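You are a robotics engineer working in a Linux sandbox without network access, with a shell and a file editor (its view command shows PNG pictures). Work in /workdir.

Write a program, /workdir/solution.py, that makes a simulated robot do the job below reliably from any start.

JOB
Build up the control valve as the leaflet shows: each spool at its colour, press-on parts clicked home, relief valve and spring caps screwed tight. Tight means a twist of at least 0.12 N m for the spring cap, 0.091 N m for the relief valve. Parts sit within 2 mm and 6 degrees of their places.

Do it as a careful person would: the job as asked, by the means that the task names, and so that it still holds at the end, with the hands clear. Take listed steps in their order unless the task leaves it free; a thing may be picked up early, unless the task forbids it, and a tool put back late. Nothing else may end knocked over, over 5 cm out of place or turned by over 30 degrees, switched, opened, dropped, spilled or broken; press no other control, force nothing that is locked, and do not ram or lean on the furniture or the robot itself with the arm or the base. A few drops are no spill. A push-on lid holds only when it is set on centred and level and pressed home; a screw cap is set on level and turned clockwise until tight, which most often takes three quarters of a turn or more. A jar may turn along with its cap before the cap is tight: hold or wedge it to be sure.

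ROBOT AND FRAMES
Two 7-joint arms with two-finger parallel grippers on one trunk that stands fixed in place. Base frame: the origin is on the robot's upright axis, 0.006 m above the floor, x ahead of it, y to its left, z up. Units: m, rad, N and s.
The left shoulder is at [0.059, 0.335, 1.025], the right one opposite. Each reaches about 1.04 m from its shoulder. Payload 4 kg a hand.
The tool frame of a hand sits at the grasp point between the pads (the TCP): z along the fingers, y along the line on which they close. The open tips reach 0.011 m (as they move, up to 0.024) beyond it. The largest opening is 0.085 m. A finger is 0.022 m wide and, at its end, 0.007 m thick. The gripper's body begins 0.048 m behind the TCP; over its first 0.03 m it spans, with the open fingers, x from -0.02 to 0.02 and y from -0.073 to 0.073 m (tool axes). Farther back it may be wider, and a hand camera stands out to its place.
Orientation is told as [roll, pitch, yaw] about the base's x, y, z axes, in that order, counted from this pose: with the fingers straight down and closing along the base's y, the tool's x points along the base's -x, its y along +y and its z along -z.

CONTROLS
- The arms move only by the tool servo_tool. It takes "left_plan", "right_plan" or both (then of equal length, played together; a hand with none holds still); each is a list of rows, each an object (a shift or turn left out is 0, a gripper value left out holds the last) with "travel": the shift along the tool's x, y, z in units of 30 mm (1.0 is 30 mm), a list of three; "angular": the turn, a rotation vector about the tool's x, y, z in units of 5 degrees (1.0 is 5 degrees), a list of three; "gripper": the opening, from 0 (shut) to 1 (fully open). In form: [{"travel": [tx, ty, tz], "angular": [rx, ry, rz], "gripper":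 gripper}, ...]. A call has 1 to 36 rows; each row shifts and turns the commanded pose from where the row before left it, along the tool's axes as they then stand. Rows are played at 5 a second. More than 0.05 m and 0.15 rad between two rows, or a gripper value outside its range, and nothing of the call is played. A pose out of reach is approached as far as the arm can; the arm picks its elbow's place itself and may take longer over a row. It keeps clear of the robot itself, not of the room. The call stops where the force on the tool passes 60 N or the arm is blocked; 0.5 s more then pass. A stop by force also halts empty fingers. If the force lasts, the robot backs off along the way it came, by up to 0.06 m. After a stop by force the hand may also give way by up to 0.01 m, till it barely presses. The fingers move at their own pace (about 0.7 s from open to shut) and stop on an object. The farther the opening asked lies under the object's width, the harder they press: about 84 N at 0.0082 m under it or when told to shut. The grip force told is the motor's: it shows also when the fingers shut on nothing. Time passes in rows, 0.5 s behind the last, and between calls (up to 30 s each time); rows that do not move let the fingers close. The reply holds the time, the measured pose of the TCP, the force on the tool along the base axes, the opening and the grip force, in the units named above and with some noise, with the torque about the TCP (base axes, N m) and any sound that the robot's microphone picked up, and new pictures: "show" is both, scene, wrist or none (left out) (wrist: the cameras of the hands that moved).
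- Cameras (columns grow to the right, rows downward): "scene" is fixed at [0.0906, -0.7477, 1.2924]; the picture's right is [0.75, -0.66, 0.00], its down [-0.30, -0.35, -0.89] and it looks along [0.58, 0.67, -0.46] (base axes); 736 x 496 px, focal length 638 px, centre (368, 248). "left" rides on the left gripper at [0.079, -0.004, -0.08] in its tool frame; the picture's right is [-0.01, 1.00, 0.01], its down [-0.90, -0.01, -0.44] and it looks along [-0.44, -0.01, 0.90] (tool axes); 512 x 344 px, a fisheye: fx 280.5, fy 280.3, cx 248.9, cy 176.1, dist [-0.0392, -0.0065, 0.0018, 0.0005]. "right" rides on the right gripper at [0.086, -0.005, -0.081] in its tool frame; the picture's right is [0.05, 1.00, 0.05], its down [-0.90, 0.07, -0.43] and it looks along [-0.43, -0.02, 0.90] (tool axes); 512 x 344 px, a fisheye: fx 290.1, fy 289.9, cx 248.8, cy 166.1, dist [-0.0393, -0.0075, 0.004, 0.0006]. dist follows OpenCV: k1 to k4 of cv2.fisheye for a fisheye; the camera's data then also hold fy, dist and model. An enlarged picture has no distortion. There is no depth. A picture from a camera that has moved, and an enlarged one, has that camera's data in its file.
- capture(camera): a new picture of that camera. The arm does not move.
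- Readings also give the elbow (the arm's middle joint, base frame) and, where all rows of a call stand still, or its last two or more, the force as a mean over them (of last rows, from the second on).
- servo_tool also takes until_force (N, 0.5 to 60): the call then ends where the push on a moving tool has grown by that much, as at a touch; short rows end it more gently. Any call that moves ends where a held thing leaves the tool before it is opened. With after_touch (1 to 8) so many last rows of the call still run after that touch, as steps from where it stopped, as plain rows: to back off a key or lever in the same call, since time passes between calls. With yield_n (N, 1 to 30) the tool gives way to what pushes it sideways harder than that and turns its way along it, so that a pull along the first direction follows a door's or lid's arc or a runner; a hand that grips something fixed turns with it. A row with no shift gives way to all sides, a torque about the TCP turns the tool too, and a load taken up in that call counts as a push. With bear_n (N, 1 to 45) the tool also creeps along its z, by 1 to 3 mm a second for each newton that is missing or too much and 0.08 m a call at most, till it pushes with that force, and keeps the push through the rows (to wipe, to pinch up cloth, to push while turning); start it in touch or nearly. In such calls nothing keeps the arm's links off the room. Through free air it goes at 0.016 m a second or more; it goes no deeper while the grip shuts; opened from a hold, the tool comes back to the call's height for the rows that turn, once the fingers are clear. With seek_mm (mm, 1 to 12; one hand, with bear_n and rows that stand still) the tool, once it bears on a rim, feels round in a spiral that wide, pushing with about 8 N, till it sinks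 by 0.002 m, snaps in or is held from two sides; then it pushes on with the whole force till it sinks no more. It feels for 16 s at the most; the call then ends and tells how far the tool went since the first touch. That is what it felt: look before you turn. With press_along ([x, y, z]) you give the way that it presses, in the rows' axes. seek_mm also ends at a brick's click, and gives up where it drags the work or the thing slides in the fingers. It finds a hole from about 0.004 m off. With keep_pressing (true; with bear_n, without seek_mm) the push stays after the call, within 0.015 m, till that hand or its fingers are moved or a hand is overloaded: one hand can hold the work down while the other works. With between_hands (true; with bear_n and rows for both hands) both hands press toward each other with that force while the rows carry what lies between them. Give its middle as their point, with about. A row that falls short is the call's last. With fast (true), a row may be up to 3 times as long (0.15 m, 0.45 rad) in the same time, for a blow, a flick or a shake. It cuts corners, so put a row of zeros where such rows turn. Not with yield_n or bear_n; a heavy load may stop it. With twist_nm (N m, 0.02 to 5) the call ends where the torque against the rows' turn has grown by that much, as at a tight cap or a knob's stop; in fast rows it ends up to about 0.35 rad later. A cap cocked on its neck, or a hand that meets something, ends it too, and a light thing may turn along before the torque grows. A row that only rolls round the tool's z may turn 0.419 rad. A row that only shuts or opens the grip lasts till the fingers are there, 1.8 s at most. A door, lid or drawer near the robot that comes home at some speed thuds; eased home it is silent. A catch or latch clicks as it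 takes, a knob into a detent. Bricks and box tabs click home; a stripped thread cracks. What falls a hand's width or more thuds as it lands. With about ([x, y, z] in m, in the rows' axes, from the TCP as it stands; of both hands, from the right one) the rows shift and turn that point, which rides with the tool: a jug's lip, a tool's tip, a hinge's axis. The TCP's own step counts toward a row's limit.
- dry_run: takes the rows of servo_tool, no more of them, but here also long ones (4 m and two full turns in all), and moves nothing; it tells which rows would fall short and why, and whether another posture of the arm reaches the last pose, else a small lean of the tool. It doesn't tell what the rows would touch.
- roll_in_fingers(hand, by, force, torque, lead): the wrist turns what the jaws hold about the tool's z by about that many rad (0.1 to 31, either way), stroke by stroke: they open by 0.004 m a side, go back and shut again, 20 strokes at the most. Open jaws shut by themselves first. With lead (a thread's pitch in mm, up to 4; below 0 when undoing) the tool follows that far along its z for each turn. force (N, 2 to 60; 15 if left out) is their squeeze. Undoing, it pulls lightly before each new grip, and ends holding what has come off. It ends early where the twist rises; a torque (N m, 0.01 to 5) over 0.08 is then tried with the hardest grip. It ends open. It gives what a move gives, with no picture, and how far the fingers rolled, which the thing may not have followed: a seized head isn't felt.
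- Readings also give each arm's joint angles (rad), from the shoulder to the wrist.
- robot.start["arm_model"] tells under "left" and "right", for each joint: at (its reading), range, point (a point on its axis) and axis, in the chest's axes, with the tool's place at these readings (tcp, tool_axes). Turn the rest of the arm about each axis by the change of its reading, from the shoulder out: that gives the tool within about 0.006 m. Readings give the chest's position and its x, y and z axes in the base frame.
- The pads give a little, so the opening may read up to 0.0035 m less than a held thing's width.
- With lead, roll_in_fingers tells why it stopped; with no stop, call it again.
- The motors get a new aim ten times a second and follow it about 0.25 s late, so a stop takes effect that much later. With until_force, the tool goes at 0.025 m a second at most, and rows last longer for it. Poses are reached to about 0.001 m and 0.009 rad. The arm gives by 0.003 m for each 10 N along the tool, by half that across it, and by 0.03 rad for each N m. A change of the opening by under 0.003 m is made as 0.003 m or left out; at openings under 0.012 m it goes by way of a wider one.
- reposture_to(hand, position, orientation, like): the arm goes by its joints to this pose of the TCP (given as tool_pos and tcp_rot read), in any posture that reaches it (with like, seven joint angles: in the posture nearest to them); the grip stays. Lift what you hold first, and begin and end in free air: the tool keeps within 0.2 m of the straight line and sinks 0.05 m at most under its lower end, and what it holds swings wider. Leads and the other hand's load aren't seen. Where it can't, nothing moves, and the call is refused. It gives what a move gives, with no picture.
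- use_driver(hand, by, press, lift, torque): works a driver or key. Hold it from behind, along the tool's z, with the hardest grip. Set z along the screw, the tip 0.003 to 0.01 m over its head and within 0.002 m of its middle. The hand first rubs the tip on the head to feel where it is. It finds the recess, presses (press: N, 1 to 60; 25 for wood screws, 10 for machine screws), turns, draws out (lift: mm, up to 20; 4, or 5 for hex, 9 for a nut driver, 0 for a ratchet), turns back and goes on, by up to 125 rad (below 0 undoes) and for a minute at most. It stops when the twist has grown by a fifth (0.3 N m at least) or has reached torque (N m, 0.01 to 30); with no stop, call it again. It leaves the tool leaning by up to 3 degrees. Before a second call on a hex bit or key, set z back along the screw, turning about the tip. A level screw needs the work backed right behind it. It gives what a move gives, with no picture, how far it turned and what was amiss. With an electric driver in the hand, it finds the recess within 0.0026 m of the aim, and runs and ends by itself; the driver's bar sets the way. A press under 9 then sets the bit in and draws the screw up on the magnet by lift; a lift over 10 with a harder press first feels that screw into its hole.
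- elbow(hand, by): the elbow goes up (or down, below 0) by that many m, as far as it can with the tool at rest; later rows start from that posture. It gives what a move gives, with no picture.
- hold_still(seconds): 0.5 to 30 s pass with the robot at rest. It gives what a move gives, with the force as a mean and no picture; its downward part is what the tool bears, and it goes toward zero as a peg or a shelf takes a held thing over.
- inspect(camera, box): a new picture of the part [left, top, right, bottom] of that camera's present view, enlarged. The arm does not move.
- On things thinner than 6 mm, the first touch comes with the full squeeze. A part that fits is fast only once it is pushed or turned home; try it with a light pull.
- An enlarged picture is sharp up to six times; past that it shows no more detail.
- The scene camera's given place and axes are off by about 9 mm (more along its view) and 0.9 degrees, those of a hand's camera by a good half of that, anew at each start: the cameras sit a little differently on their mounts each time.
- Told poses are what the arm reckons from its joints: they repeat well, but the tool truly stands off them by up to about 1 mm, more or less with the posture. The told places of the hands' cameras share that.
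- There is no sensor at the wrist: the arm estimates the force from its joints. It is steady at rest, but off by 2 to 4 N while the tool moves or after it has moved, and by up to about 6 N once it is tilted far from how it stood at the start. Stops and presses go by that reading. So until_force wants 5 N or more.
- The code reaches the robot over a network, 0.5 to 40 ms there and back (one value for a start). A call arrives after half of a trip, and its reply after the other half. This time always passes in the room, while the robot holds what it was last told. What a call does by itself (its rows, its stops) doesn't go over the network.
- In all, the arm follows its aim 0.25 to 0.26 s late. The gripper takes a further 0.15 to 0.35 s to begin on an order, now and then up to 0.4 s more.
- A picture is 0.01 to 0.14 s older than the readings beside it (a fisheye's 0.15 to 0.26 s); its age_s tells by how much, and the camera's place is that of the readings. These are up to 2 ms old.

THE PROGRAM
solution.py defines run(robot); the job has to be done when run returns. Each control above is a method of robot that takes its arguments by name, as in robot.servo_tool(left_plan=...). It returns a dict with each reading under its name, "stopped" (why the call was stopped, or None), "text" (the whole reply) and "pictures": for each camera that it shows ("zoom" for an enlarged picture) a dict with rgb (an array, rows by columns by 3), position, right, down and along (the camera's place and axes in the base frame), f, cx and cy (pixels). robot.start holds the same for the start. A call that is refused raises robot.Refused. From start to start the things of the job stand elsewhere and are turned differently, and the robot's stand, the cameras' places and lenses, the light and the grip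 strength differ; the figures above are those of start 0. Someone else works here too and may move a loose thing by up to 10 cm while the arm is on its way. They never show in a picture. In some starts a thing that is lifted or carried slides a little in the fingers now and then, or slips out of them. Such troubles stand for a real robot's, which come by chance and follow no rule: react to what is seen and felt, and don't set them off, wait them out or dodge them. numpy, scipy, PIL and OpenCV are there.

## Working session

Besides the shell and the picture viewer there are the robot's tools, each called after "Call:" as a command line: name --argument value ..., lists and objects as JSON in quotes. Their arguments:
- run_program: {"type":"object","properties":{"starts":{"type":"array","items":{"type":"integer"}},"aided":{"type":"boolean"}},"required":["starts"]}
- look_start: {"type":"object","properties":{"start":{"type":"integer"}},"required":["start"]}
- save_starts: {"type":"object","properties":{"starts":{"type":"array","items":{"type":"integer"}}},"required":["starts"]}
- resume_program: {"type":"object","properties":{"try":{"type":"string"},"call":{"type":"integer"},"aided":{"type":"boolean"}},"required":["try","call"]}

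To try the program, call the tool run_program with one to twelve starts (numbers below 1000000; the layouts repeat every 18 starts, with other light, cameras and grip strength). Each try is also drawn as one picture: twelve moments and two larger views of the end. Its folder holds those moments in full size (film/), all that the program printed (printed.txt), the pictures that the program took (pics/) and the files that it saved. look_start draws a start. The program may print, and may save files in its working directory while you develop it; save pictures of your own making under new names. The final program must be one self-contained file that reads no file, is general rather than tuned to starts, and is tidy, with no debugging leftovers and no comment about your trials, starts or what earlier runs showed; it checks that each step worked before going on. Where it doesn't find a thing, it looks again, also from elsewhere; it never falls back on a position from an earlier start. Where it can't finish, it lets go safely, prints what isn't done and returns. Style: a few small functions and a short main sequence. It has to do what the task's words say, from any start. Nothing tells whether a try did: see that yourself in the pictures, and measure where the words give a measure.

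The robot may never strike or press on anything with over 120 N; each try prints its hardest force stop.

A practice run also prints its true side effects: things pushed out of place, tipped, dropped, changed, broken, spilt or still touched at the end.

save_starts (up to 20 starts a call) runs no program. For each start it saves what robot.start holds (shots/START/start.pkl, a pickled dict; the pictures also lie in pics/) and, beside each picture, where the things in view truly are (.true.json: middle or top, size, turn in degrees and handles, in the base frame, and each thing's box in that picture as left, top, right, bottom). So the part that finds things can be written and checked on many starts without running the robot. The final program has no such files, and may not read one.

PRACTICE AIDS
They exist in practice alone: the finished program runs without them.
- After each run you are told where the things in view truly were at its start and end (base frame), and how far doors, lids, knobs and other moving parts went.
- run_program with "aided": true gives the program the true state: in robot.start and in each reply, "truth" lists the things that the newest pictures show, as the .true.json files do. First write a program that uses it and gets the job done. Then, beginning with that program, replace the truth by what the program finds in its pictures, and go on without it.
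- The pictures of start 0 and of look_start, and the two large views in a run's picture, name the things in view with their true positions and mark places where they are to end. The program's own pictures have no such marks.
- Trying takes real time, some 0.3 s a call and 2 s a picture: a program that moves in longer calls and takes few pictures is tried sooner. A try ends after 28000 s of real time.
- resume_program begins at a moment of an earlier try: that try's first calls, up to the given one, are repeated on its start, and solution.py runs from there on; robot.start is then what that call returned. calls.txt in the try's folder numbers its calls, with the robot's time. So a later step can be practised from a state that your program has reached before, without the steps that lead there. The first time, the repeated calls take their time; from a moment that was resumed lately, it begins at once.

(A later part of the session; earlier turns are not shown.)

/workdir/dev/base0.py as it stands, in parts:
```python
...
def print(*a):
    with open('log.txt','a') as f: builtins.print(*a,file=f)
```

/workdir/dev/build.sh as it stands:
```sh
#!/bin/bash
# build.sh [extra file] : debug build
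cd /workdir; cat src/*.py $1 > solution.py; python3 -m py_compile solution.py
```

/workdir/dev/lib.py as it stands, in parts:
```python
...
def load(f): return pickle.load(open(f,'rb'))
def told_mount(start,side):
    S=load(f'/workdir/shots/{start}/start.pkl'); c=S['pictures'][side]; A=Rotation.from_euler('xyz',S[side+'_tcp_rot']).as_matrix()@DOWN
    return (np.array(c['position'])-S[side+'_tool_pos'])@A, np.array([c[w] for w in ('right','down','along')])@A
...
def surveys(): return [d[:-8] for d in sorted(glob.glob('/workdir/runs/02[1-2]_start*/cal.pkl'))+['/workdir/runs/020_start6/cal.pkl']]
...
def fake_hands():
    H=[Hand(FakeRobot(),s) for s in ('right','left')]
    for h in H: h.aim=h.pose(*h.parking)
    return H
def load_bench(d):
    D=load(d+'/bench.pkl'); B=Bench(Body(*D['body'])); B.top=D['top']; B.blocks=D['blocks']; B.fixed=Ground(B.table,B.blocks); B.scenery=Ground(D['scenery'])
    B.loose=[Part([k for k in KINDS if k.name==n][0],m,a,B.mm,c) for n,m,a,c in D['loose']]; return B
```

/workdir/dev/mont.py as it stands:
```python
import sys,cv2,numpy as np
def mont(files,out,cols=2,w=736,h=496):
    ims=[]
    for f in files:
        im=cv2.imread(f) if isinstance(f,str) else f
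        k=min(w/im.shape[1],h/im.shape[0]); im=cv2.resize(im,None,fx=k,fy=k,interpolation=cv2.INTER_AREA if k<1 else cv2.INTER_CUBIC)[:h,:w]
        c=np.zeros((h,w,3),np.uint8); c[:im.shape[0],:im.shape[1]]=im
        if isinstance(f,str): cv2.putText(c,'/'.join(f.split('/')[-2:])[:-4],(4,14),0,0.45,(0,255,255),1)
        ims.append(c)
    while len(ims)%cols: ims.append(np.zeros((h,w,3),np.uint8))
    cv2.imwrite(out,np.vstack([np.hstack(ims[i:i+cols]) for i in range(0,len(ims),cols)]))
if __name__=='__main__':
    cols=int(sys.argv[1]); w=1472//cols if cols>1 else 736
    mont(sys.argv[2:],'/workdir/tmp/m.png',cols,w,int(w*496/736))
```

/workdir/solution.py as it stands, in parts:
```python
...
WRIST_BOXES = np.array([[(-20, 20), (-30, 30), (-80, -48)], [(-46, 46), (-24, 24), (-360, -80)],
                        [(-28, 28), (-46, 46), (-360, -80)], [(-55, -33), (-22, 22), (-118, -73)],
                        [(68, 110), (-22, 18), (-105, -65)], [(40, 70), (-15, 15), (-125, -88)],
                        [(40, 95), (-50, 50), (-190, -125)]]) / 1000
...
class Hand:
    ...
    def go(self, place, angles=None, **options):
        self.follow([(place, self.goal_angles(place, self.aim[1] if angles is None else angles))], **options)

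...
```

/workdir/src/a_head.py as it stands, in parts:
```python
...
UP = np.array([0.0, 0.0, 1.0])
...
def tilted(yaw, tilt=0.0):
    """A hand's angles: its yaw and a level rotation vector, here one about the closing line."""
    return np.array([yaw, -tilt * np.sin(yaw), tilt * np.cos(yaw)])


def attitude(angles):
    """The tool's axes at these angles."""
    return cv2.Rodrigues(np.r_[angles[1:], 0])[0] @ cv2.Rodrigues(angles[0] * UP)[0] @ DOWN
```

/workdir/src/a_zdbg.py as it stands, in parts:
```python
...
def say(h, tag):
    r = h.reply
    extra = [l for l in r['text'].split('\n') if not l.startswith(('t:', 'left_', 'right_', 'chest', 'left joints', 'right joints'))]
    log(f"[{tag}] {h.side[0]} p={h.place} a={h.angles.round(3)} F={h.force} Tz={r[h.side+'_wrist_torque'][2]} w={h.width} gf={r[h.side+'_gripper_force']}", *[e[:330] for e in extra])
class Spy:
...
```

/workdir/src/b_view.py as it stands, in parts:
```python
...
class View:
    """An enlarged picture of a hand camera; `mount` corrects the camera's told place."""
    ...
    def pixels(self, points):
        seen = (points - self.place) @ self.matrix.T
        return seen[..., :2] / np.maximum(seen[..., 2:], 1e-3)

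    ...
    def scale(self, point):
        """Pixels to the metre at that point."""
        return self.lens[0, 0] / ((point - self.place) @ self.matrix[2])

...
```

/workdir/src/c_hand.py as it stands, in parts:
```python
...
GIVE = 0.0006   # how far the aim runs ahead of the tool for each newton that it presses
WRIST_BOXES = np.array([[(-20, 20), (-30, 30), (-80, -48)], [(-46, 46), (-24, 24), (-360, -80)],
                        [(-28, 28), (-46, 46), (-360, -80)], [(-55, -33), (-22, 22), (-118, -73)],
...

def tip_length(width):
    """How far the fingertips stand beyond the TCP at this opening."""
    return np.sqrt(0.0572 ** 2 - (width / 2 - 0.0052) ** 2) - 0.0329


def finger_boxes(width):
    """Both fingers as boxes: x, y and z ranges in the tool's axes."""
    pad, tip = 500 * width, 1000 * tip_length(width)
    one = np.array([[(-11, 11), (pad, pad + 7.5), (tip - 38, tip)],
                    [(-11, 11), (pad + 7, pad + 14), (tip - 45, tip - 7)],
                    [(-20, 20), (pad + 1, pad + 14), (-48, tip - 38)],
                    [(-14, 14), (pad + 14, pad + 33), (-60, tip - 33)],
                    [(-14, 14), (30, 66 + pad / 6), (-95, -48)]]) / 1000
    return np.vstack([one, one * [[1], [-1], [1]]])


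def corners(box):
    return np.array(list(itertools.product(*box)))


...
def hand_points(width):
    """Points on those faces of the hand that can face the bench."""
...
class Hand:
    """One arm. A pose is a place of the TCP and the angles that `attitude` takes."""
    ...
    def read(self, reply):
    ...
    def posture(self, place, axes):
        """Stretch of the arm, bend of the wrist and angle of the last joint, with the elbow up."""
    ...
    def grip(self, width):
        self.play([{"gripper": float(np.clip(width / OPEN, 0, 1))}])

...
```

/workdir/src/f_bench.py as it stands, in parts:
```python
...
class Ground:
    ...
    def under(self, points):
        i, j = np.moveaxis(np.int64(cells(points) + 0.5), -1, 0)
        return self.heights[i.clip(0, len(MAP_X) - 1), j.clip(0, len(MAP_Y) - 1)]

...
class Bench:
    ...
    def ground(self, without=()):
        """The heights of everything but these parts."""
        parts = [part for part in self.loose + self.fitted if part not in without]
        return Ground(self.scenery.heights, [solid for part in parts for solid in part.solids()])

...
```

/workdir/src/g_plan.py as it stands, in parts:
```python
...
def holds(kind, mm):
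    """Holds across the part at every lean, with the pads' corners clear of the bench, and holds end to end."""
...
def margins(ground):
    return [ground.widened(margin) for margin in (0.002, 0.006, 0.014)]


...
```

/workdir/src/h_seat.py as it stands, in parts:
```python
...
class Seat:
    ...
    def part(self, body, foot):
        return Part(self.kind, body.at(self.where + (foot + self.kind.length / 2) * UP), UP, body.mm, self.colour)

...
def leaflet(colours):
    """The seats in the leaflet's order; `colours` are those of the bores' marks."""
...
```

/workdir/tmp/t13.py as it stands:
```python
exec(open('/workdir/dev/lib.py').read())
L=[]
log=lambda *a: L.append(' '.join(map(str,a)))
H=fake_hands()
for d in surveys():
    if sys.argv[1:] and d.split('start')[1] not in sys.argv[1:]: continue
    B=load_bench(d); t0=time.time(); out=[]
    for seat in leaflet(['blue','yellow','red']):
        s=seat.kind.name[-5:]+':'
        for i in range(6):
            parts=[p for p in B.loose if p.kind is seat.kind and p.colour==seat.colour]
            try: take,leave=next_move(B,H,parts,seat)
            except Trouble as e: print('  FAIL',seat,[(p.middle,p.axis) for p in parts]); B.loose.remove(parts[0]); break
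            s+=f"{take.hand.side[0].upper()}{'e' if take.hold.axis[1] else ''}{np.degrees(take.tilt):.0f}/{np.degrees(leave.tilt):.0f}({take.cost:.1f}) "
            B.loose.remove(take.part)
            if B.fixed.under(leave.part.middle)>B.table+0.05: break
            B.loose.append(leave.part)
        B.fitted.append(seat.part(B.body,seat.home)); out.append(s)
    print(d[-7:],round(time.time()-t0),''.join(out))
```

View /workdir/start0/pics/000_scene.png

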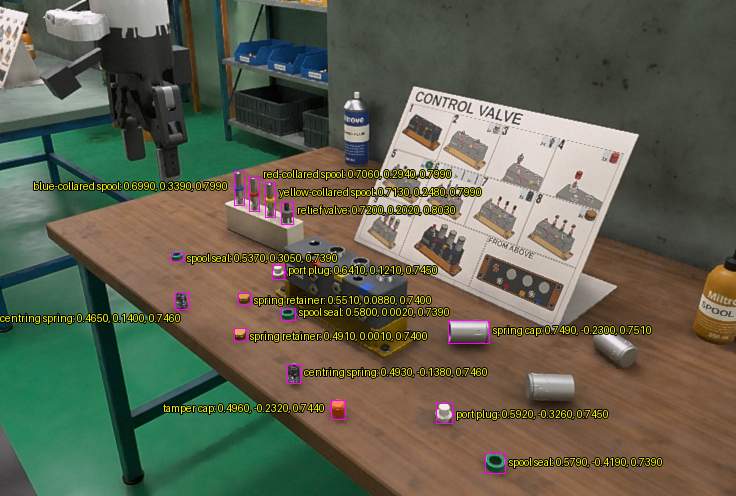

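```bash
cd /workdir && cat > tmp/t14.py <<'EOF'
exec(open('/workdir/dev/lib.py').read())
import json
for st in range(18):
    T={}
    for f in glob.glob(f'/workdir/shots/{st}/pics/*.true.json')+glob.glob(f'/workdir/shots/{st+18}/pics/*.true.json'):
        J=json.load(open(f))
        for t in (J if isinstance(J,list) else J['things']):
            T[(t['name'],round(t['centre'][0],2),round(t['centre'][1],2))]=t
    if st==0: print(list(T.values())[0], set(k[0] for k in T))
for d in surveys():
    B=load_bench(d); b=B.body
    out=[]
    for p in B.loose:
        l=Rotation.from_euler('z',-b.yaw).apply(p.middle-b.origin)/b.mm
        if 20<l[0]<110 and -140<l[1]<190: out.append(f"{p.kind.name} {l[:2].round()} gap {(l[0]-24)*b.mm*1000:.0f} at {p.middle[:2].round(3)}")
    print(d[-7:],b.origin.round(3),round(b.yaw,2),round(b.mm*1000,3),out)
EOF
python3 tmp/t14.py; ls runs | tail -30; nproc
```

```text
{'name': 'red-collared spool', 'centre': [0.706, 0.294, 0.799], 'size': [0.019, 0.019, 0.122], 'yaw': -15.0, 'tilt': 0, 'foot_top_z': [0.738, 0.86], 'box': [270, 264, 284, 304]} {'port plug', 'tamper cap', 'centring spring', 'spring cap', 'yellow-collared spool', 'red-collared spool', 'relief valve', 'blue-collared spool', 'spring retainer', 'spool seal'}
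_start0 [ 0.663 -0.078  0.832] 0.07 0.927 ['retainer [ 54. -15.] gap 27 at [ 0.714 -0.089]']
_start1 [ 0.651 -0.086  0.845] -0.01 0.98 ['relief valve [ 93. 161.] gap 67 at [0.743 0.072]', 'spring cap [  67. -100.] gap 43 at [ 0.717 -0.184]']
start10 [ 0.579 -0.063  0.848] 0.19 0.967 ['spring cap [ 102. -100.] gap 76 at [ 0.694 -0.139]', 'retainer [106.  27.] gap 80 at [ 0.675 -0.018]']
start11 [ 0.621 -0.094  0.845] 0.11 1.061 ['port plug [ 68. 119.] gap 46 at [0.679 0.039]', 'spring [ 45. -75.] gap 23 at [ 0.677 -0.167]', 'retainer [83. 44.] gap 63 at [ 0.704 -0.038]', 'tamper cap [ 80. -61.] gap 59 at [ 0.712 -0.149]', 'spring cap [  99. -130.] gap 80 at [ 0.74 -0.22]']
start12 [ 0.671 -0.068  0.836] 0.23 0.963 []
_start2 [0.613 0.055 0.84 ] 0.24 1.03 ['spring cap [ 62. -43.] gap 40 at [0.686 0.027]']
_start3 [ 0.652 -0.127  0.856] -0.08 1.015 ['seal [64. 93.] gap 41 at [ 0.724 -0.038]', 'spring cap [  93. -134.] gap 70 at [ 0.735 -0.27 ]', 'retainer [ 84. -69.] gap 61 at [ 0.731 -0.203]', 'seal [90. 60.] gap 67 at [ 0.748 -0.074]']
_start7 [ 0.538 -0.071  0.829] -0.23 0.936 ['spring cap [76. -5.] gap 48 at [ 0.605 -0.091]']
_start8 [ 0.618 -0.102  0.844] -0.15 1.044 ['spring cap [ 78. -88.] gap 56 at [ 0.684 -0.205]', 'retainer [86. 10.] gap 64 at [ 0.708 -0.105]']
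_start6 [ 0.644 -0.111  0.832] -0.05 0.957 ['spring cap [  63. -128.] gap 38 at [ 0.698 -0.237]']
007_start4
007_start5
007_start7
007_start9
008_start0
008_start4
009_start4
010_start4
011_start0
011_start4
012_start4
013_start4
014_start4
015_start4
016_start4
017_start4
018_start4
019_start4
020_start2
020_start6
021_start0
021_start1
021_start10
021_start11
021_start12
021_start2
021_start3
021_start5
021_start7
021_start8
2
```

```bash
cd /workdir && cat > tmp/f2.py <<'EOF'
def run(robot):
    robot=Spy(robot)
    hands=[Hand(robot,s) for s in ('right','left')]
    for h in hands:
        h.read(robot.reposture_to(hand=h.side,position=list(h.parking[0]),orientation=[0,0,1.6*h.sign],like=[-0.73,0.15,0,1.6,0,1.4,2.27])); h.aim=h.place,h.angles
    h=hands[0]; c=robot.start['pictures']['scene']; out=[]
    P=np.array([0.42,-0.37,1.12]); az=np.arctan2(P[1]-c['position'][1],P[0]-c['position'][0])
    for k,dy in enumerate((np.pi/2,np.pi/4,0,-np.pi/2)):
        h.go(P,tilted(az+dy+np.pi))
        d=P+0.09*UP-c['position']; z=d@c['along']; u=c['cx']+c['f']*(d@c['right'])/z; v=c['cy']+c['f']*(d@c['down'])/z
        r=robot.inspect(camera='scene',box=[int(u-200),int(max(v-150,0)),int(u+200),int(max(v-150,0)+290)])
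        out.append((r['pictures']['zoom'],h.place,h.axes,h.width)); say(h,'x')
        if k==0: h.grip(0.032)
    pickle.dump(out,open('hand.pkl','wb'))
EOF
dev/build.sh tmp/f2.py
```

```text
(no output)
```

Call:
run_program --starts '[3]' --aided true

```text
start 3: the program ran to its end; ended at 20 s after 13 calls; force stops 0; side effects: none; picture: runs/022_start3/film.png
truly, at the start (base frame, m): red-collared spool middle [0.733, 0.252, 0.821], turned 69.0 degrees; centring spring middle [0.637, 0.116, 0.763], turned 59.0 degrees; yellow-collared spool middle [0.758, 0.153, 0.821], turned -116.0 degrees; centring spring middle [0.536, -0.006, 0.763], turned 34.0 degrees; blue-collared spool middle [0.745, 0.202, 0.821], turned 150.0 degrees; centring spring middle [0.544, -0.418, 0.763], turned -175.0 degrees; port plug middle [0.543, -0.216, 0.761], turned -70.0 degrees; port plug middle [0.553, -0.081, 0.761], turned 37.0 degrees; relief valve middle [0.771, 0.104, 0.825], turned -35.0 degrees; tamper cap middle [0.558, -0.281, 0.76], turned 114.0 degrees; spool seal middle [0.75, -0.073, 0.755], turned 128.0 degrees; spool seal middle [0.567, 0.196, 0.755], turned 60.0 degrees; spring retainer middle [0.527, -0.158, 0.756], turned 130.0 degrees; spring retainer middle [0.502, 0.26, 0.756], turned 29.0 degrees; spring retainer middle [0.733, -0.204, 0.756], turned -62.0 degrees; spring cap middle [0.737, -0.27, 0.781], turned -135.0 degrees
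truly, at the end (base frame, m): red-collared spool middle [0.733, 0.252, 0.821], turned 69.0 degrees; centring spring middle [0.637, 0.116, 0.763], turned 59.0 degrees; yellow-collared spool middle [0.758, 0.153, 0.821], turned -116.0 degrees; centring spring middle [0.536, -0.006, 0.763], turned 34.0 degrees; blue-collared spool middle [0.745, 0.202, 0.821], turned 150.0 degrees; centring spring middle [0.544, -0.418, 0.763], turned -175.0 degrees; port plug middle [0.543, -0.216, 0.761], turned -70.0 degrees; port plug middle [0.553, -0.081, 0.761], turned 37.0 degrees; relief valve middle [0.771, 0.104, 0.825], turned -35.0 degrees; tamper cap middle [0.558, -0.281, 0.76], turned 114.0 degrees; spool seal middle [0.726, -0.038, 0.755], turned -91.0 degrees; spool seal middle [0.75, -0.073, 0.755], turned 128.0 degrees; spool seal middle [0.567, 0.196, 0.755], turned 60.0 degrees; spring retainer middle [0.527, -0.158, 0.756], turned 130.0 degrees; spring retainer middle [0.502, 0.26, 0.756], turned 29.0 degrees; spring retainer middle [0.733, -0.204, 0.756], turned -62.0 degrees
```

```bash
cd /workdir && cat > tmp/t15.py <<'EOF'
exec(open('/workdir/dev/lib.py').read())
ims=[]
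for pic,place,axes,w in load('runs/022_start3/hand.pkl'):
    v=View(pic,np.zeros(6),[]); im=v.rgb[...,::-1].copy(); im=np.uint8(255*(im/255)**0.6)
    for b in np.vstack([finger_boxes(w),WRIST_BOXES]):
        px=v.pixels(place+corners(b)@axes.T)+[float(sys.argv[1]),float(sys.argv[2])]
        cv2.polylines(im,[cv2.convexHull(np.int32(px))],True,(0,0,255),1)
    ims.append(im); print(im.shape,v.scale(place))
cv2.imwrite('tmp/m.png',np.vstack([np.hstack(ims[:2]),np.hstack(ims[2:])]))
EOF
python3 tmp/t15.py 0 0; cat runs/022_start3/log.txt
```

```text
(496, 736, 3) 1895.993370507629
(496, 736, 3) 1895.7607746885922
(496, 736, 3) 1896.5875058010886
(496, 736, 3) 1896.6422252738244
#6 10s [x] r p=[ 0.4206 -0.3712  1.1185] a=[ 5.983 -0.003  0.006] F=[-1.9 -0.5  1.4] Tz=0.26 w=0.0851 gf=0.0
#9 14s [x] r p=[ 0.42   -0.3707  1.1191] a=[ 5.195 -0.001  0.007] F=[-2.3  0.   0.6] Tz=0.15 w=0.0315 gf=0.0
#11 16s [x] r p=[ 0.4204 -0.3711  1.1194] a=[ 4.412 -0.003  0.006] F=[-0.7  0.1  1. ] Tz=0.25 w=0.0315 gf=0.2
#13 20s [x] r p=[ 0.4203 -0.3711  1.1193] a=[ 2.843 -0.003  0.001] F=[-1.  -0.5  0.6] Tz=0.34 w=0.0315 gf=0.2
```

View /workdir/tmp/m.png

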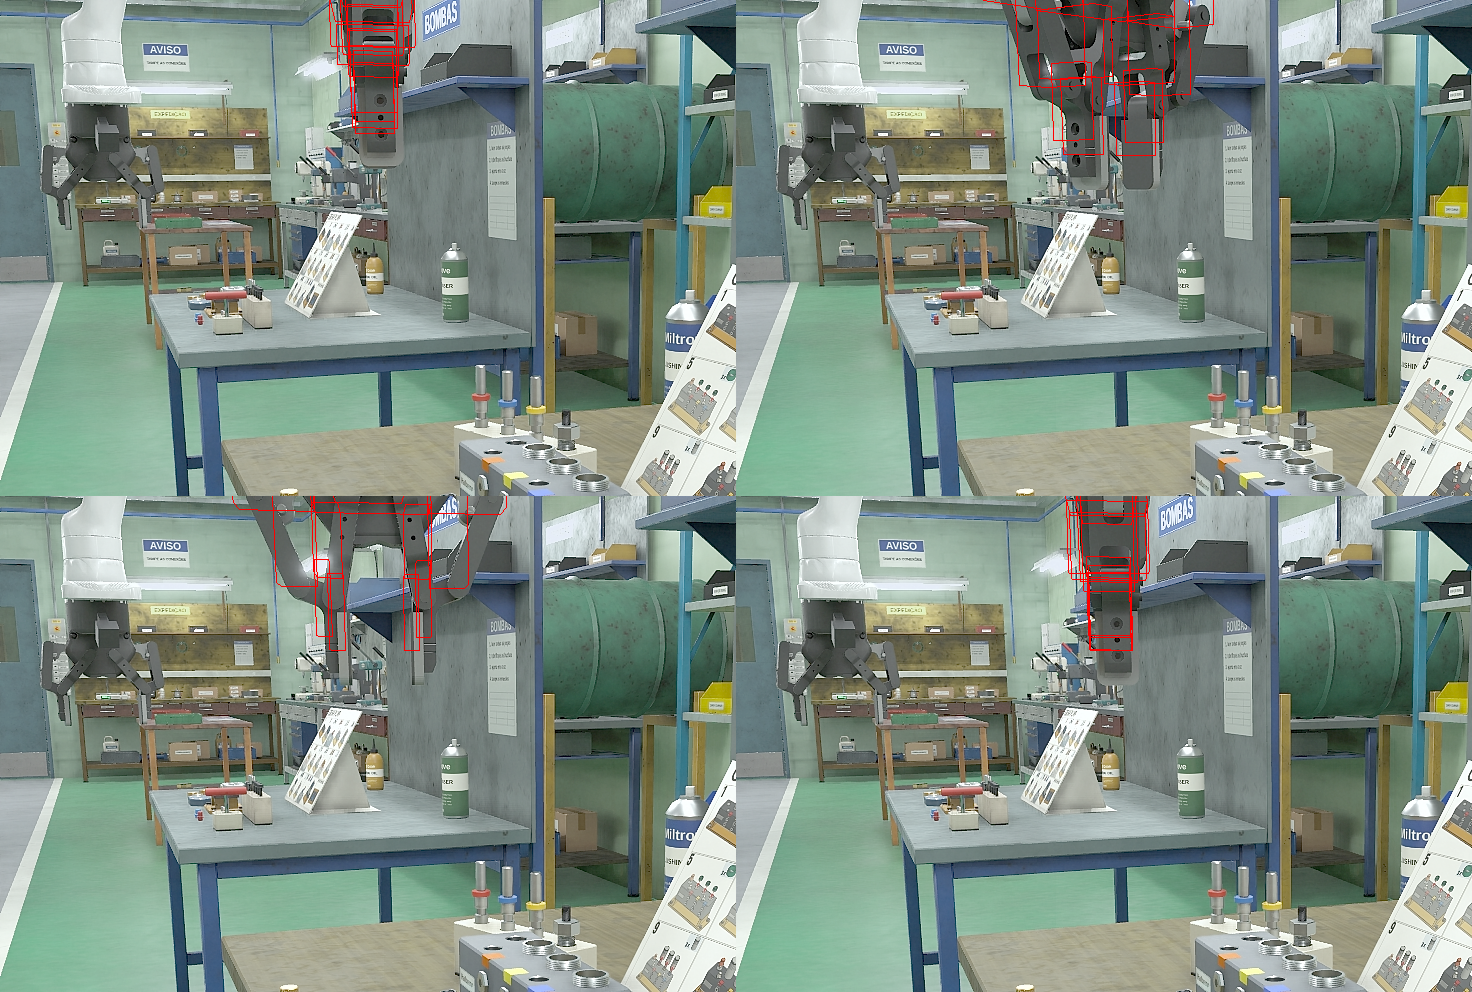

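```bash
cd /workdir && sed -i 's/P=np.array(\[0.42,-0.37,1.12\])/P=np.array([0.55,-0.2,1.02])/; s/u-200/u-140/; s/u+200/u+140/; s/v-150/v-100/g; s/+290/+190/' tmp/f2.py && dev/build.sh tmp/f2.py
```

```text
(no output)
```

Call:
run_program --starts '[3]' --aided true

```text
start 3: the program ran to its end; ended at 21 s after 14 calls; force stops 0; side effects: none; picture: runs/023_start3/film.png
truly, at the start (base frame, m): red-collared spool middle [0.733, 0.252, 0.821], turned 69.0 degrees; centring spring middle [0.637, 0.116, 0.763], turned 59.0 degrees; yellow-collared spool middle [0.758, 0.153, 0.821], turned -116.0 degrees; centring spring middle [0.536, -0.006, 0.763], turned 34.0 degrees; blue-collared spool middle [0.745, 0.202, 0.821], turned 150.0 degrees; centring spring middle [0.544, -0.418, 0.763], turned -175.0 degrees; port plug middle [0.543, -0.216, 0.761], turned -70.0 degrees; port plug middle [0.553, -0.081, 0.761], turned 37.0 degrees; relief valve middle [0.771, 0.104, 0.825], turned -35.0 degrees; tamper cap middle [0.558, -0.281, 0.76], turned 114.0 degrees; spool seal middle [0.75, -0.073, 0.755], turned 128.0 degrees; spool seal middle [0.567, 0.196, 0.755], turned 60.0 degrees; spring retainer middle [0.527, -0.158, 0.756], turned 130.0 degrees; spring retainer middle [0.502, 0.26, 0.756], turned 29.0 degrees; spring retainer middle [0.733, -0.204, 0.756], turned -62.0 degrees; spring cap middle [0.737, -0.27, 0.781], turned -135.0 degrees
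truly, at the end (base frame, m): red-collared spool middle [0.733, 0.252, 0.821], turned 69.0 degrees; centring spring middle [0.637, 0.116, 0.763], turned 59.0 degrees; yellow-collared spool middle [0.758, 0.153, 0.821], turned -116.0 degrees; centring spring middle [0.536, -0.006, 0.763], turned 34.0 degrees; blue-collared spool middle [0.745, 0.202, 0.821], turned 150.0 degrees; centring spring middle [0.544, -0.418, 0.763], turned -175.0 degrees; port plug middle [0.543, -0.216, 0.761], turned -70.0 degrees; port plug middle [0.553, -0.081, 0.761], turned 37.0 degrees; relief valve middle [0.771, 0.104, 0.825], turned -35.0 degrees; tamper cap middle [0.558, -0.281, 0.76], turned 114.0 degrees; spool seal middle [0.726, -0.038, 0.755], turned -91.0 degrees; spool seal middle [0.75, -0.073, 0.755], turned 128.0 degrees; spool seal middle [0.567, 0.196, 0.755], turned 60.0 degrees; spring retainer middle [0.527, -0.158, 0.756], turned 130.0 degrees; spring retainer middle [0.502, 0.26, 0.756], turned 29.0 degrees; spring retainer middle [0.733, -0.204, 0.756], turned -62.0 degrees
```

```bash
cd /workdir && sed -i 's/022_start3/023_start3/' tmp/t15.py && python3 tmp/t15.py 5 30
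```

```text
(496, 736, 3) 2109.3694974538425
(496, 736, 3) 2109.313227674276
(496, 736, 3) 2108.284410908935
(496, 736, 3) 2108.7479565717676
```

View /workdir/tmp/m.png

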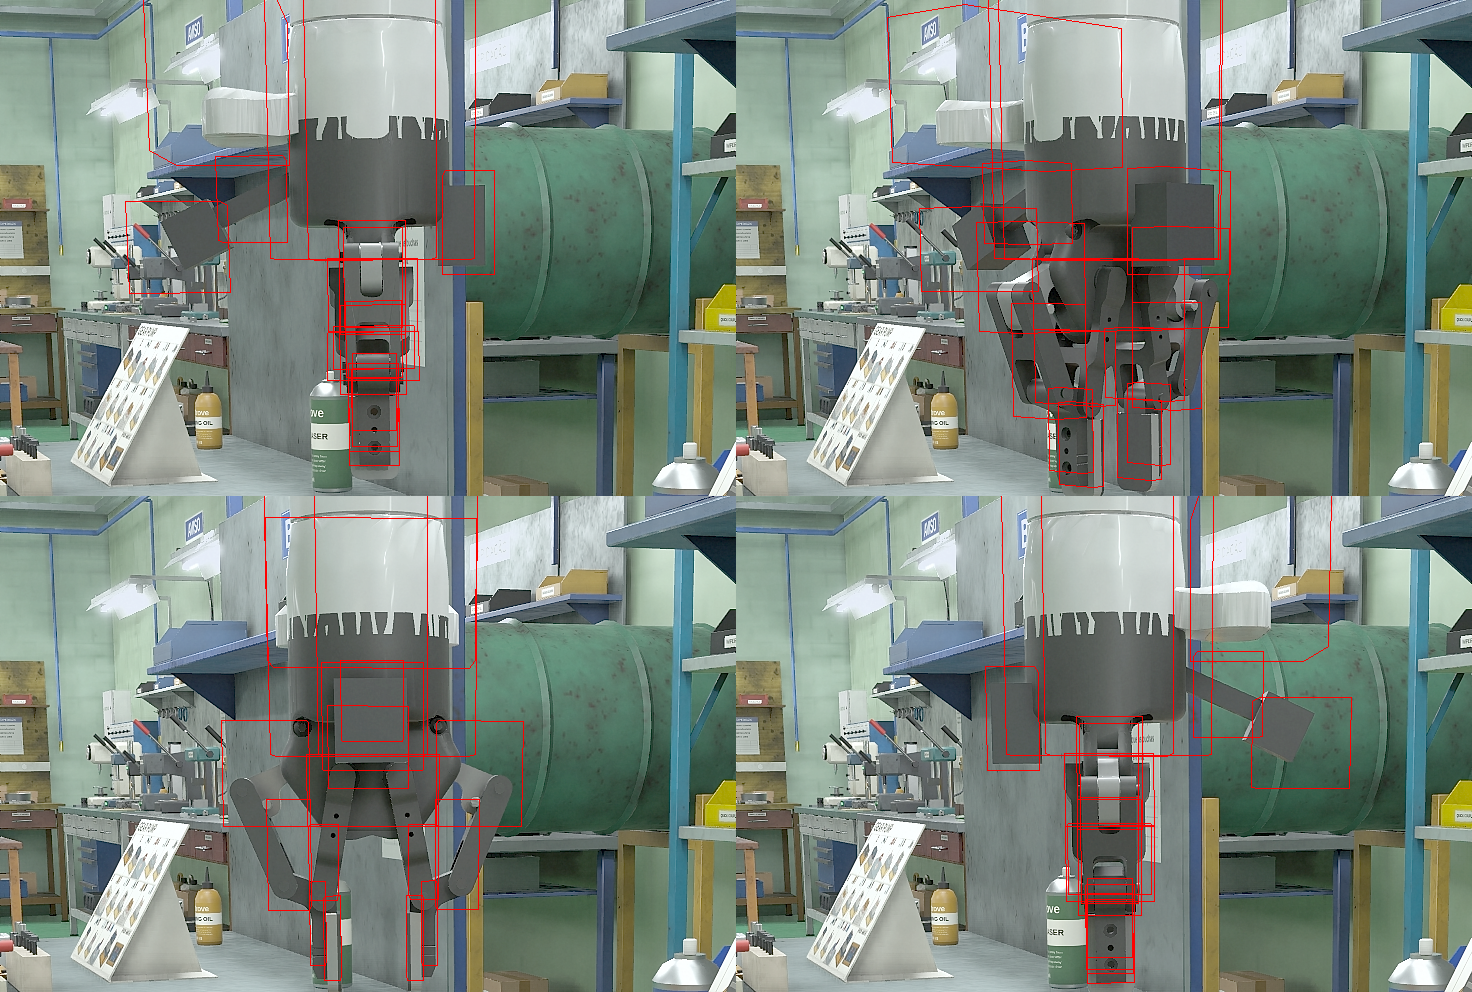

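```bash
cd /workdir && python3 - <<'EOF'
exec(open('/workdir/dev/lib.py').read())
for side in ('left','right'):
    C=np.array([told_mount(s,side)[0] for s in range(36)])*1000; print(side,C.min(0),C.max(0))
s=open('src/c_hand.py').read()
a=s.index('WRIST_BOXES ='); b=s.index('def tip_length')
s=s[:a]+'''WRIST_BOXES = np.array([[(-20, 20), (-30, 30), (-99, -48)], [(-37, 37), (-22, 22), (-360, -99)],
                        [(-22, 22), (-38, 38), (-360, -99)], [(-51, -33), (-17, 17), (-118, -81)],
                        [(66, 102), (-20, 14), (-112, -73)], [(35, 66), (-13, 13), (-128, -95)],
                        [(35, 76), (-44, 44), (-168, -137)]]) / 1000


'''+s[b:]
s=s.replace('''                    [(-14, 14), (30, 66 + pad / 6), (-95, -48)]]) / 1000''','''                    [(-14, 14), (pad + 30, 52 + pad / 2), (-60, -30)],
                    [(-14, 14), (30, 66 + pad / 6), (-85, -52)]]) / 1000''')
open('src/c_hand.py','w').write(s)
EOF
python3 tmp/t13.py 0 2 3 11
```

```text
left [ 74.3  -5.  -80. ] [ 85.1414   7.3    -72.3   ]
right [ 76.      -5.169  -81.2252] [ 87.4587   7.2857 -73.5547]
  FAIL retainer [(array([ 0.714 , -0.0887,  0.7398]), array([0., 0., 1.]))]
_start0 24  plug:R10/10(0.2)  plug:L5/5(0.1) valve:L5/5(0.2) r cap:R5/5(0.2) seal:R0/0(0.1) seal:L10/10(0.2) seal:R-5/-5(1.2) spool:L15/15(0.3) spool:L10/10(0.2) spool:L5/5(0.2) pring:R0/0(0.1) pring:R5/5(0.1) pring:L5/5(0.3) ainer:R0/0(0.1) ainer:R5/5(0.2) ainer:g cap:R55/-35(3.1) g cap:R5/5(0.4) R60/-30(3.4) g cap:Re20/20(3.0) R60/-30(3.4) 
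start11 24  plug:R10/10(0.2)  plug:L5/5(0.3) valve:L0/0(0.1) r cap:R-5/-5(0.5) seal:R0/0(0.1) seal:R5/5(0.2) seal:R0/0(0.2) spool:R15/15(0.6) spool:L10/10(0.2) spool:L5/5(0.1) pring:R5/5(0.1) pring:L5/5(0.1) pring:R-10/-10(2.2) ainer:R0/0(0.1) ainer:R-5/-5(0.3) ainer:R-5/-5(0.8) g cap:R60/-30(3.4) g cap:R5/5(0.2) R60/-30(3.5) g cap:R5/5(0.3) R60/-30(3.5) 
_start2 24  plug:R10/10(0.2)  plug:R0/0(0.1) valve:L0/0(0.1) r cap:L0/0(0.1) seal:R0/0(0.1) seal:L-5/-5(0.2) seal:R5/5(0.8) spool:L5/5(0.1) spool:L0/0(0.1) spool:L0/0(0.1) pring:R0/0(0.1) pring:L0/0(0.2) pring:L-5/-5(0.8) ainer:L0/0(0.2) ainer:L-5/-5(0.3) ainer:R10/10(0.4) g cap:R0/0(0.1) L60/-30(3.4) g cap:R5/5(0.3) R60/-30(3.5) g cap:Le-5/-5(5.8) R60/-30(3.4) 
  FAIL seal [(array([ 0.7244, -0.038 ,  0.7546]), array([0., 0., 1.]))]
_start3 17  plug:R10/10(0.2)  plug:R5/5(0.1) valve:L10/10(0.7) r cap:R5/5(0.1) seal:R5/5(0.5) seal:R5/5(1.9) seal:spool:L20/20(0.5) spool:L15/15(0.5) spool:L10/10(0.4) pring:R0/0(0.1) pring:R5/5(0.1) pring:R10/10(0.4) ainer:R-5/-5(0.2) ainer:R10/10(0.4) ainer:R0/0(1.0) g cap:R5/5(0.2) g cap:R50/-40(2.5) g cap:R-40/50(1.5) R5/5(0.1) 
```

```bash
cd /workdir && sed -i 's/\[(66, 102), (-20, 14), (-112, -73)\]/[(62, 106), (-19, 21), (-112, -67)]/' src/c_hand.py && cat > tmp/t16.py <<'EOF'
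exec(open('/workdir/dev/lib.py').read())
H=fake_hands(); print(told_mount(3,'right')[0])
for d,P,n in (('runs/021_start0',[0.714,-0.089],13),('runs/021_start3',[0.724,-0.038],4)):
    B=load_bench(d); part=min(B.loose,key=lambda p:np.linalg.norm(p.middle[:2]-P)); B.loose=[p for p in B.loose if p.kind is not part.kind]
    B.fitted=[s.part(B.body,s.home) for s in leaflet(['blue','yellow','red'])[:n]]
    G=margins(B.ground([part]))[0]
    print(d,B.body.yaw)
    for yaw in np.pi+np.radians(np.arange(-60,61,7.5)):
        row=''
        for hold in holds(part.kind,part.mm):
            if hold.axis[1] or abs(hold.lean)>0.3 or hold.cost: continue
            axes=attitude(tilted(yaw,hold.lean)); place=part.middle-axes@hold.middle
            pts=place+hand_points(hold.width+0.008)@axes.T; c=pts[:,2]-G.under(pts); k=np.argmin(c)
            row+=f"{np.degrees(hold.lean):3.0f}:{c[k]*1000:4.0f} {min(h.posture(place,axes)[0] for h in H):.3f} z{hand_points(hold.width+0.008)[k][2]*1000:4.0f}|"
        print(f'{np.degrees(yaw)-180:4.0f}',row)
EOF
python3 tmp/t16.py
```

```text
[ 0.0823 -0.0017 -0.0767]
runs/021_start0 0.06784282655085203
 -60 -15: -87 0.717 z -30|-10: -87 0.710 z -30| -5: -87 0.704 z -30|  0: -87 0.699 z  17|  5: -87 0.694 z  17| 10: -87 0.691 z  17| 15: -90 0.689 z -22|
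 -52 -15: -85 0.728 z -30|-10: -85 0.717 z -30| -5: -87 0.708 z -30|  0: -87 0.699 z  17|  5: -87 0.691 z  17| 10: -87 0.684 z  17| 15: -88 0.678 z -26|
 -45 -15: -82 0.738 z -30|-10: -83 0.724 z  17| -5: -86 0.711 z -30|  0: -87 0.699 z  17|  5: -87 0.687 z  17| 10: -87 0.676 z  17| 15: -87 0.667 z  17|
 -38 -15: -82 0.747 z  17|-10: -83 0.731 z  17| -5: -85 0.714 z  17|  0: -87 0.699 z  17|  5: -87 0.684 z  17| 10: -87 0.670 z  17| 15: -87 0.657 z  17|
 -30 -15: -56 0.755 z  -9|-10: -59 0.736 z  -9| -5: -77 0.717 z -30|  0: -87 0.699 z  17|  5: -87 0.681 z -30| 10: -88 0.663 z -30| 15: -90 0.647 z -30|
 -22 -15: -56 0.763 z  -9|-10: -57 0.741 z  -9| -5: -59 0.720 z  -9|  0: -61 0.699 z  -9|  5: -87 0.678 z -30| 10: -88 0.658 z -30| 15: -90 0.638 z -30|
 -15 -15:   3 0.769 z  24|-10:   2 0.746 z  17| -5: -59 0.722 z  -9|  0: -61 0.699 z  -9|  5: -62 0.675 z  -9| 10: -71 0.653 z -40| 15: -82 0.630 z -30|
  -8 -15:   3 0.775 z  24|-10:   3 0.749 z  24| -5: -23 0.724 z -81|  0: -56 0.699 z -14|  5: -62 0.673 z  -9| 10: -62 0.648 z  -9| 15: -65 0.624 z -47|
   0 -15:   3 0.779 z  24|-10:   3 0.752 z  24| -5: -23 0.726 z -81|  0: -36 0.699 z -81|  5: -46 0.672 z -26| 10: -58 0.645 z -14| 15: -63 0.619 z  -9|
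   8 -15:   3 0.781 z  24|-10:   3 0.754 z  24| -5: -31 0.727 z -81|  0: -36 0.699 z -81|  5: -57 0.671 z -14| 10: -58 0.643 z -14| 15: -66 0.615 z -48|
  15 -15:   3 0.783 z  24|-10:   3 0.755 z  24| -5: -23 0.727 z -81|  0: -36 0.699 z -81|  5: -62 0.670 z  -9| 10: -62 0.641 z  -9| 15: -66 0.613 z -48|
  22 -15:   3 0.783 z  24|-10:   2 0.756 z  17| -5: -59 0.727 z  -9|  0: -61 0.699 z  -9|  5: -62 0.670 z  -9| 10: -64 0.641 z -48| 15: -88 0.613 z -26|
  30 -15: -56 0.782 z  -9|-10: -57 0.755 z  -9| -5: -59 0.727 z  -9|  0: -61 0.699 z  -9|  5: -65 0.670 z -14| 10: -75 0.642 z -37| 15: -88 0.614 z -26|
  38 -15: -56 0.780 z  -9|-10: -59 0.753 z  -9| -5: -60 0.726 z  -9|  0: -87 0.699 z  17|  5: -87 0.671 z  17| 10: -87 0.644 z  17| 15: -90 0.617 z -22|
  45 -15: -82 0.776 z  17|-10: -83 0.751 z  17| -5: -85 0.725 z  17|  0: -87 0.699 z  17|  5: -88 0.673 z -22| 10:-101 0.647 z  -9| 15:-110 0.622 z  -9|
  52 -15: -82 0.772 z  17|-10: -83 0.747 z  17| -5: -98 0.723 z  -9|  0:-108 0.699 z  -9|  5:-108 0.674 z  -9| 10:-109 0.651 z  -9| 15:-110 0.628 z  -9|
  60 -15: -82 0.766 z  17|-10:-104 0.743 z  -9| -5:-106 0.721 z  -9|  0:-108 0.699 z  -9|  5:-108 0.677 z  -9| 10:-109 0.655 z  -9| 15:-110 0.635 z  -9|
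runs/021_start3 -0.07773130259852892
 -60 -15: -68 0.742 z -10|-10: -67 0.737 z -10| -5: -68 0.732 z -10|  0: -69 0.728 z -10|  5: -69 0.726 z -10| 10: -71 0.713 z -10| 15: -72 0.690 z -10|
 -52 -15: -65 0.753 z -10|-10: -66 0.744 z -10| -5: -68 0.736 z -10|  0: -69 0.728 z -10|  5: -69 0.722 z -10| 10: -71 0.710 z -10| 15: -72 0.684 z -10|
 -45 -15: -46 0.763 z -30|-10: -66 0.751 z -10| -5: -67 0.739 z -10|  0: -69 0.728 z -10|  5: -69 0.718 z -10| 10: -71 0.707 z -10| 15: -72 0.680 z -10|
 -38 -15:   3 0.772 z  23|-10: -24 0.757 z -52| -5: -47 0.743 z -30|  0: -49 0.728 z -30|  5: -69 0.715 z -10| 10: -71 0.702 z -10| 15: -72 0.677 z -10|
 -30 -15:   3 0.781 z  23|-10:   4 0.763 z  23| -5:   5 0.746 z  23|  0: -49 0.728 z -30|  5: -49 0.712 z -30| 10: -58 0.696 z -22| 15: -72 0.676 z -10|
 -22 -15:   3 0.789 z  23|-10:   4 0.769 z  23| -5:   5 0.749 z  23|  0:   2 0.728 z -81|  5: -36 0.709 z -81| 10: -51 0.690 z -30| 15: -60 0.671 z -22|
 -15 -15:   3 0.796 z  23|-10:   4 0.774 z  23| -5:   5 0.751 z  23|  0:   2 0.728 z -81|  5: -36 0.706 z -81| 10: -41 0.684 z -81| 15: -48 0.663 z -81|
  -8 -15:   3 0.802 z  23|-10:   4 0.778 z  23| -5:   5 0.753 z  23|  0: -12 0.728 z -81|  5: -36 0.704 z -81| 10: -41 0.680 z -81| 15: -48 0.656 z -81|
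   0 -15:   3 0.806 z  23|-10:   4 0.781 z  23| -5:   5 0.755 z  23|  0:   2 0.728 z -81|  5: -36 0.702 z -81| 10: -41 0.676 z -81| 15: -45 0.650 z -81|
   8 -15:   3 0.810 z  23|-10:   4 0.783 z  23| -5:   5 0.756 z  23|  0:   2 0.728 z -81|  5: -10 0.701 z -81| 10: -29 0.673 z -52| 15: -48 0.646 z -37|
  15 -15:   3 0.812 z  23|-10:   4 0.785 z  23| -5:   5 0.757 z  23|  0:   2 0.728 z -81|  5: -39 0.700 z -40| 10: -51 0.672 z -30| 15: -60 0.643 z -22|
  22 -15:   3 0.813 z  23|-10:   4 0.785 z  23| -5:   5 0.757 z  23|  0: -49 0.728 z -30|  5: -49 0.700 z -30| 10: -71 0.671 z -10| 15: -72 0.642 z -10|
  30 -15:   3 0.809 z  23|-10: -46 0.785 z -30| -5: -47 0.757 z -30|  0: -69 0.728 z -10|  5: -69 0.700 z -10| 10: -71 0.671 z -10| 15: -78 0.643 z -40|
  38 -15: -46 0.799 z -30|-10: -66 0.784 z -10| -5: -67 0.756 z -10|  0: -69 0.728 z -10|  5: -69 0.701 z -10| 10: -85 0.673 z -30| 15: -87 0.645 z -30|
  45 -15: -65 0.789 z -10|-10: -66 0.779 z -10| -5: -68 0.755 z -10|  0: -83 0.728 z -30|  5: -84 0.702 z -30| 10: -85 0.675 z -30| 15: -87 0.649 z -30|
  52 -15: -68 0.779 z -10|-10: -67 0.772 z -10| -5: -81 0.754 z -30|  0: -83 0.728 z -30|  5: -84 0.703 z -30| 10: -85 0.679 z -30| 15: -85 0.654 z -30|
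  60 -15: -80 0.768 z -30|-10: -80 0.765 z -30| -5: -82 0.752 z -30|  0: -83 0.728 z -30|  5: -83 0.705 z -30| 10: -84 0.683 z -30| 15: -83 0.661 z -30|
```

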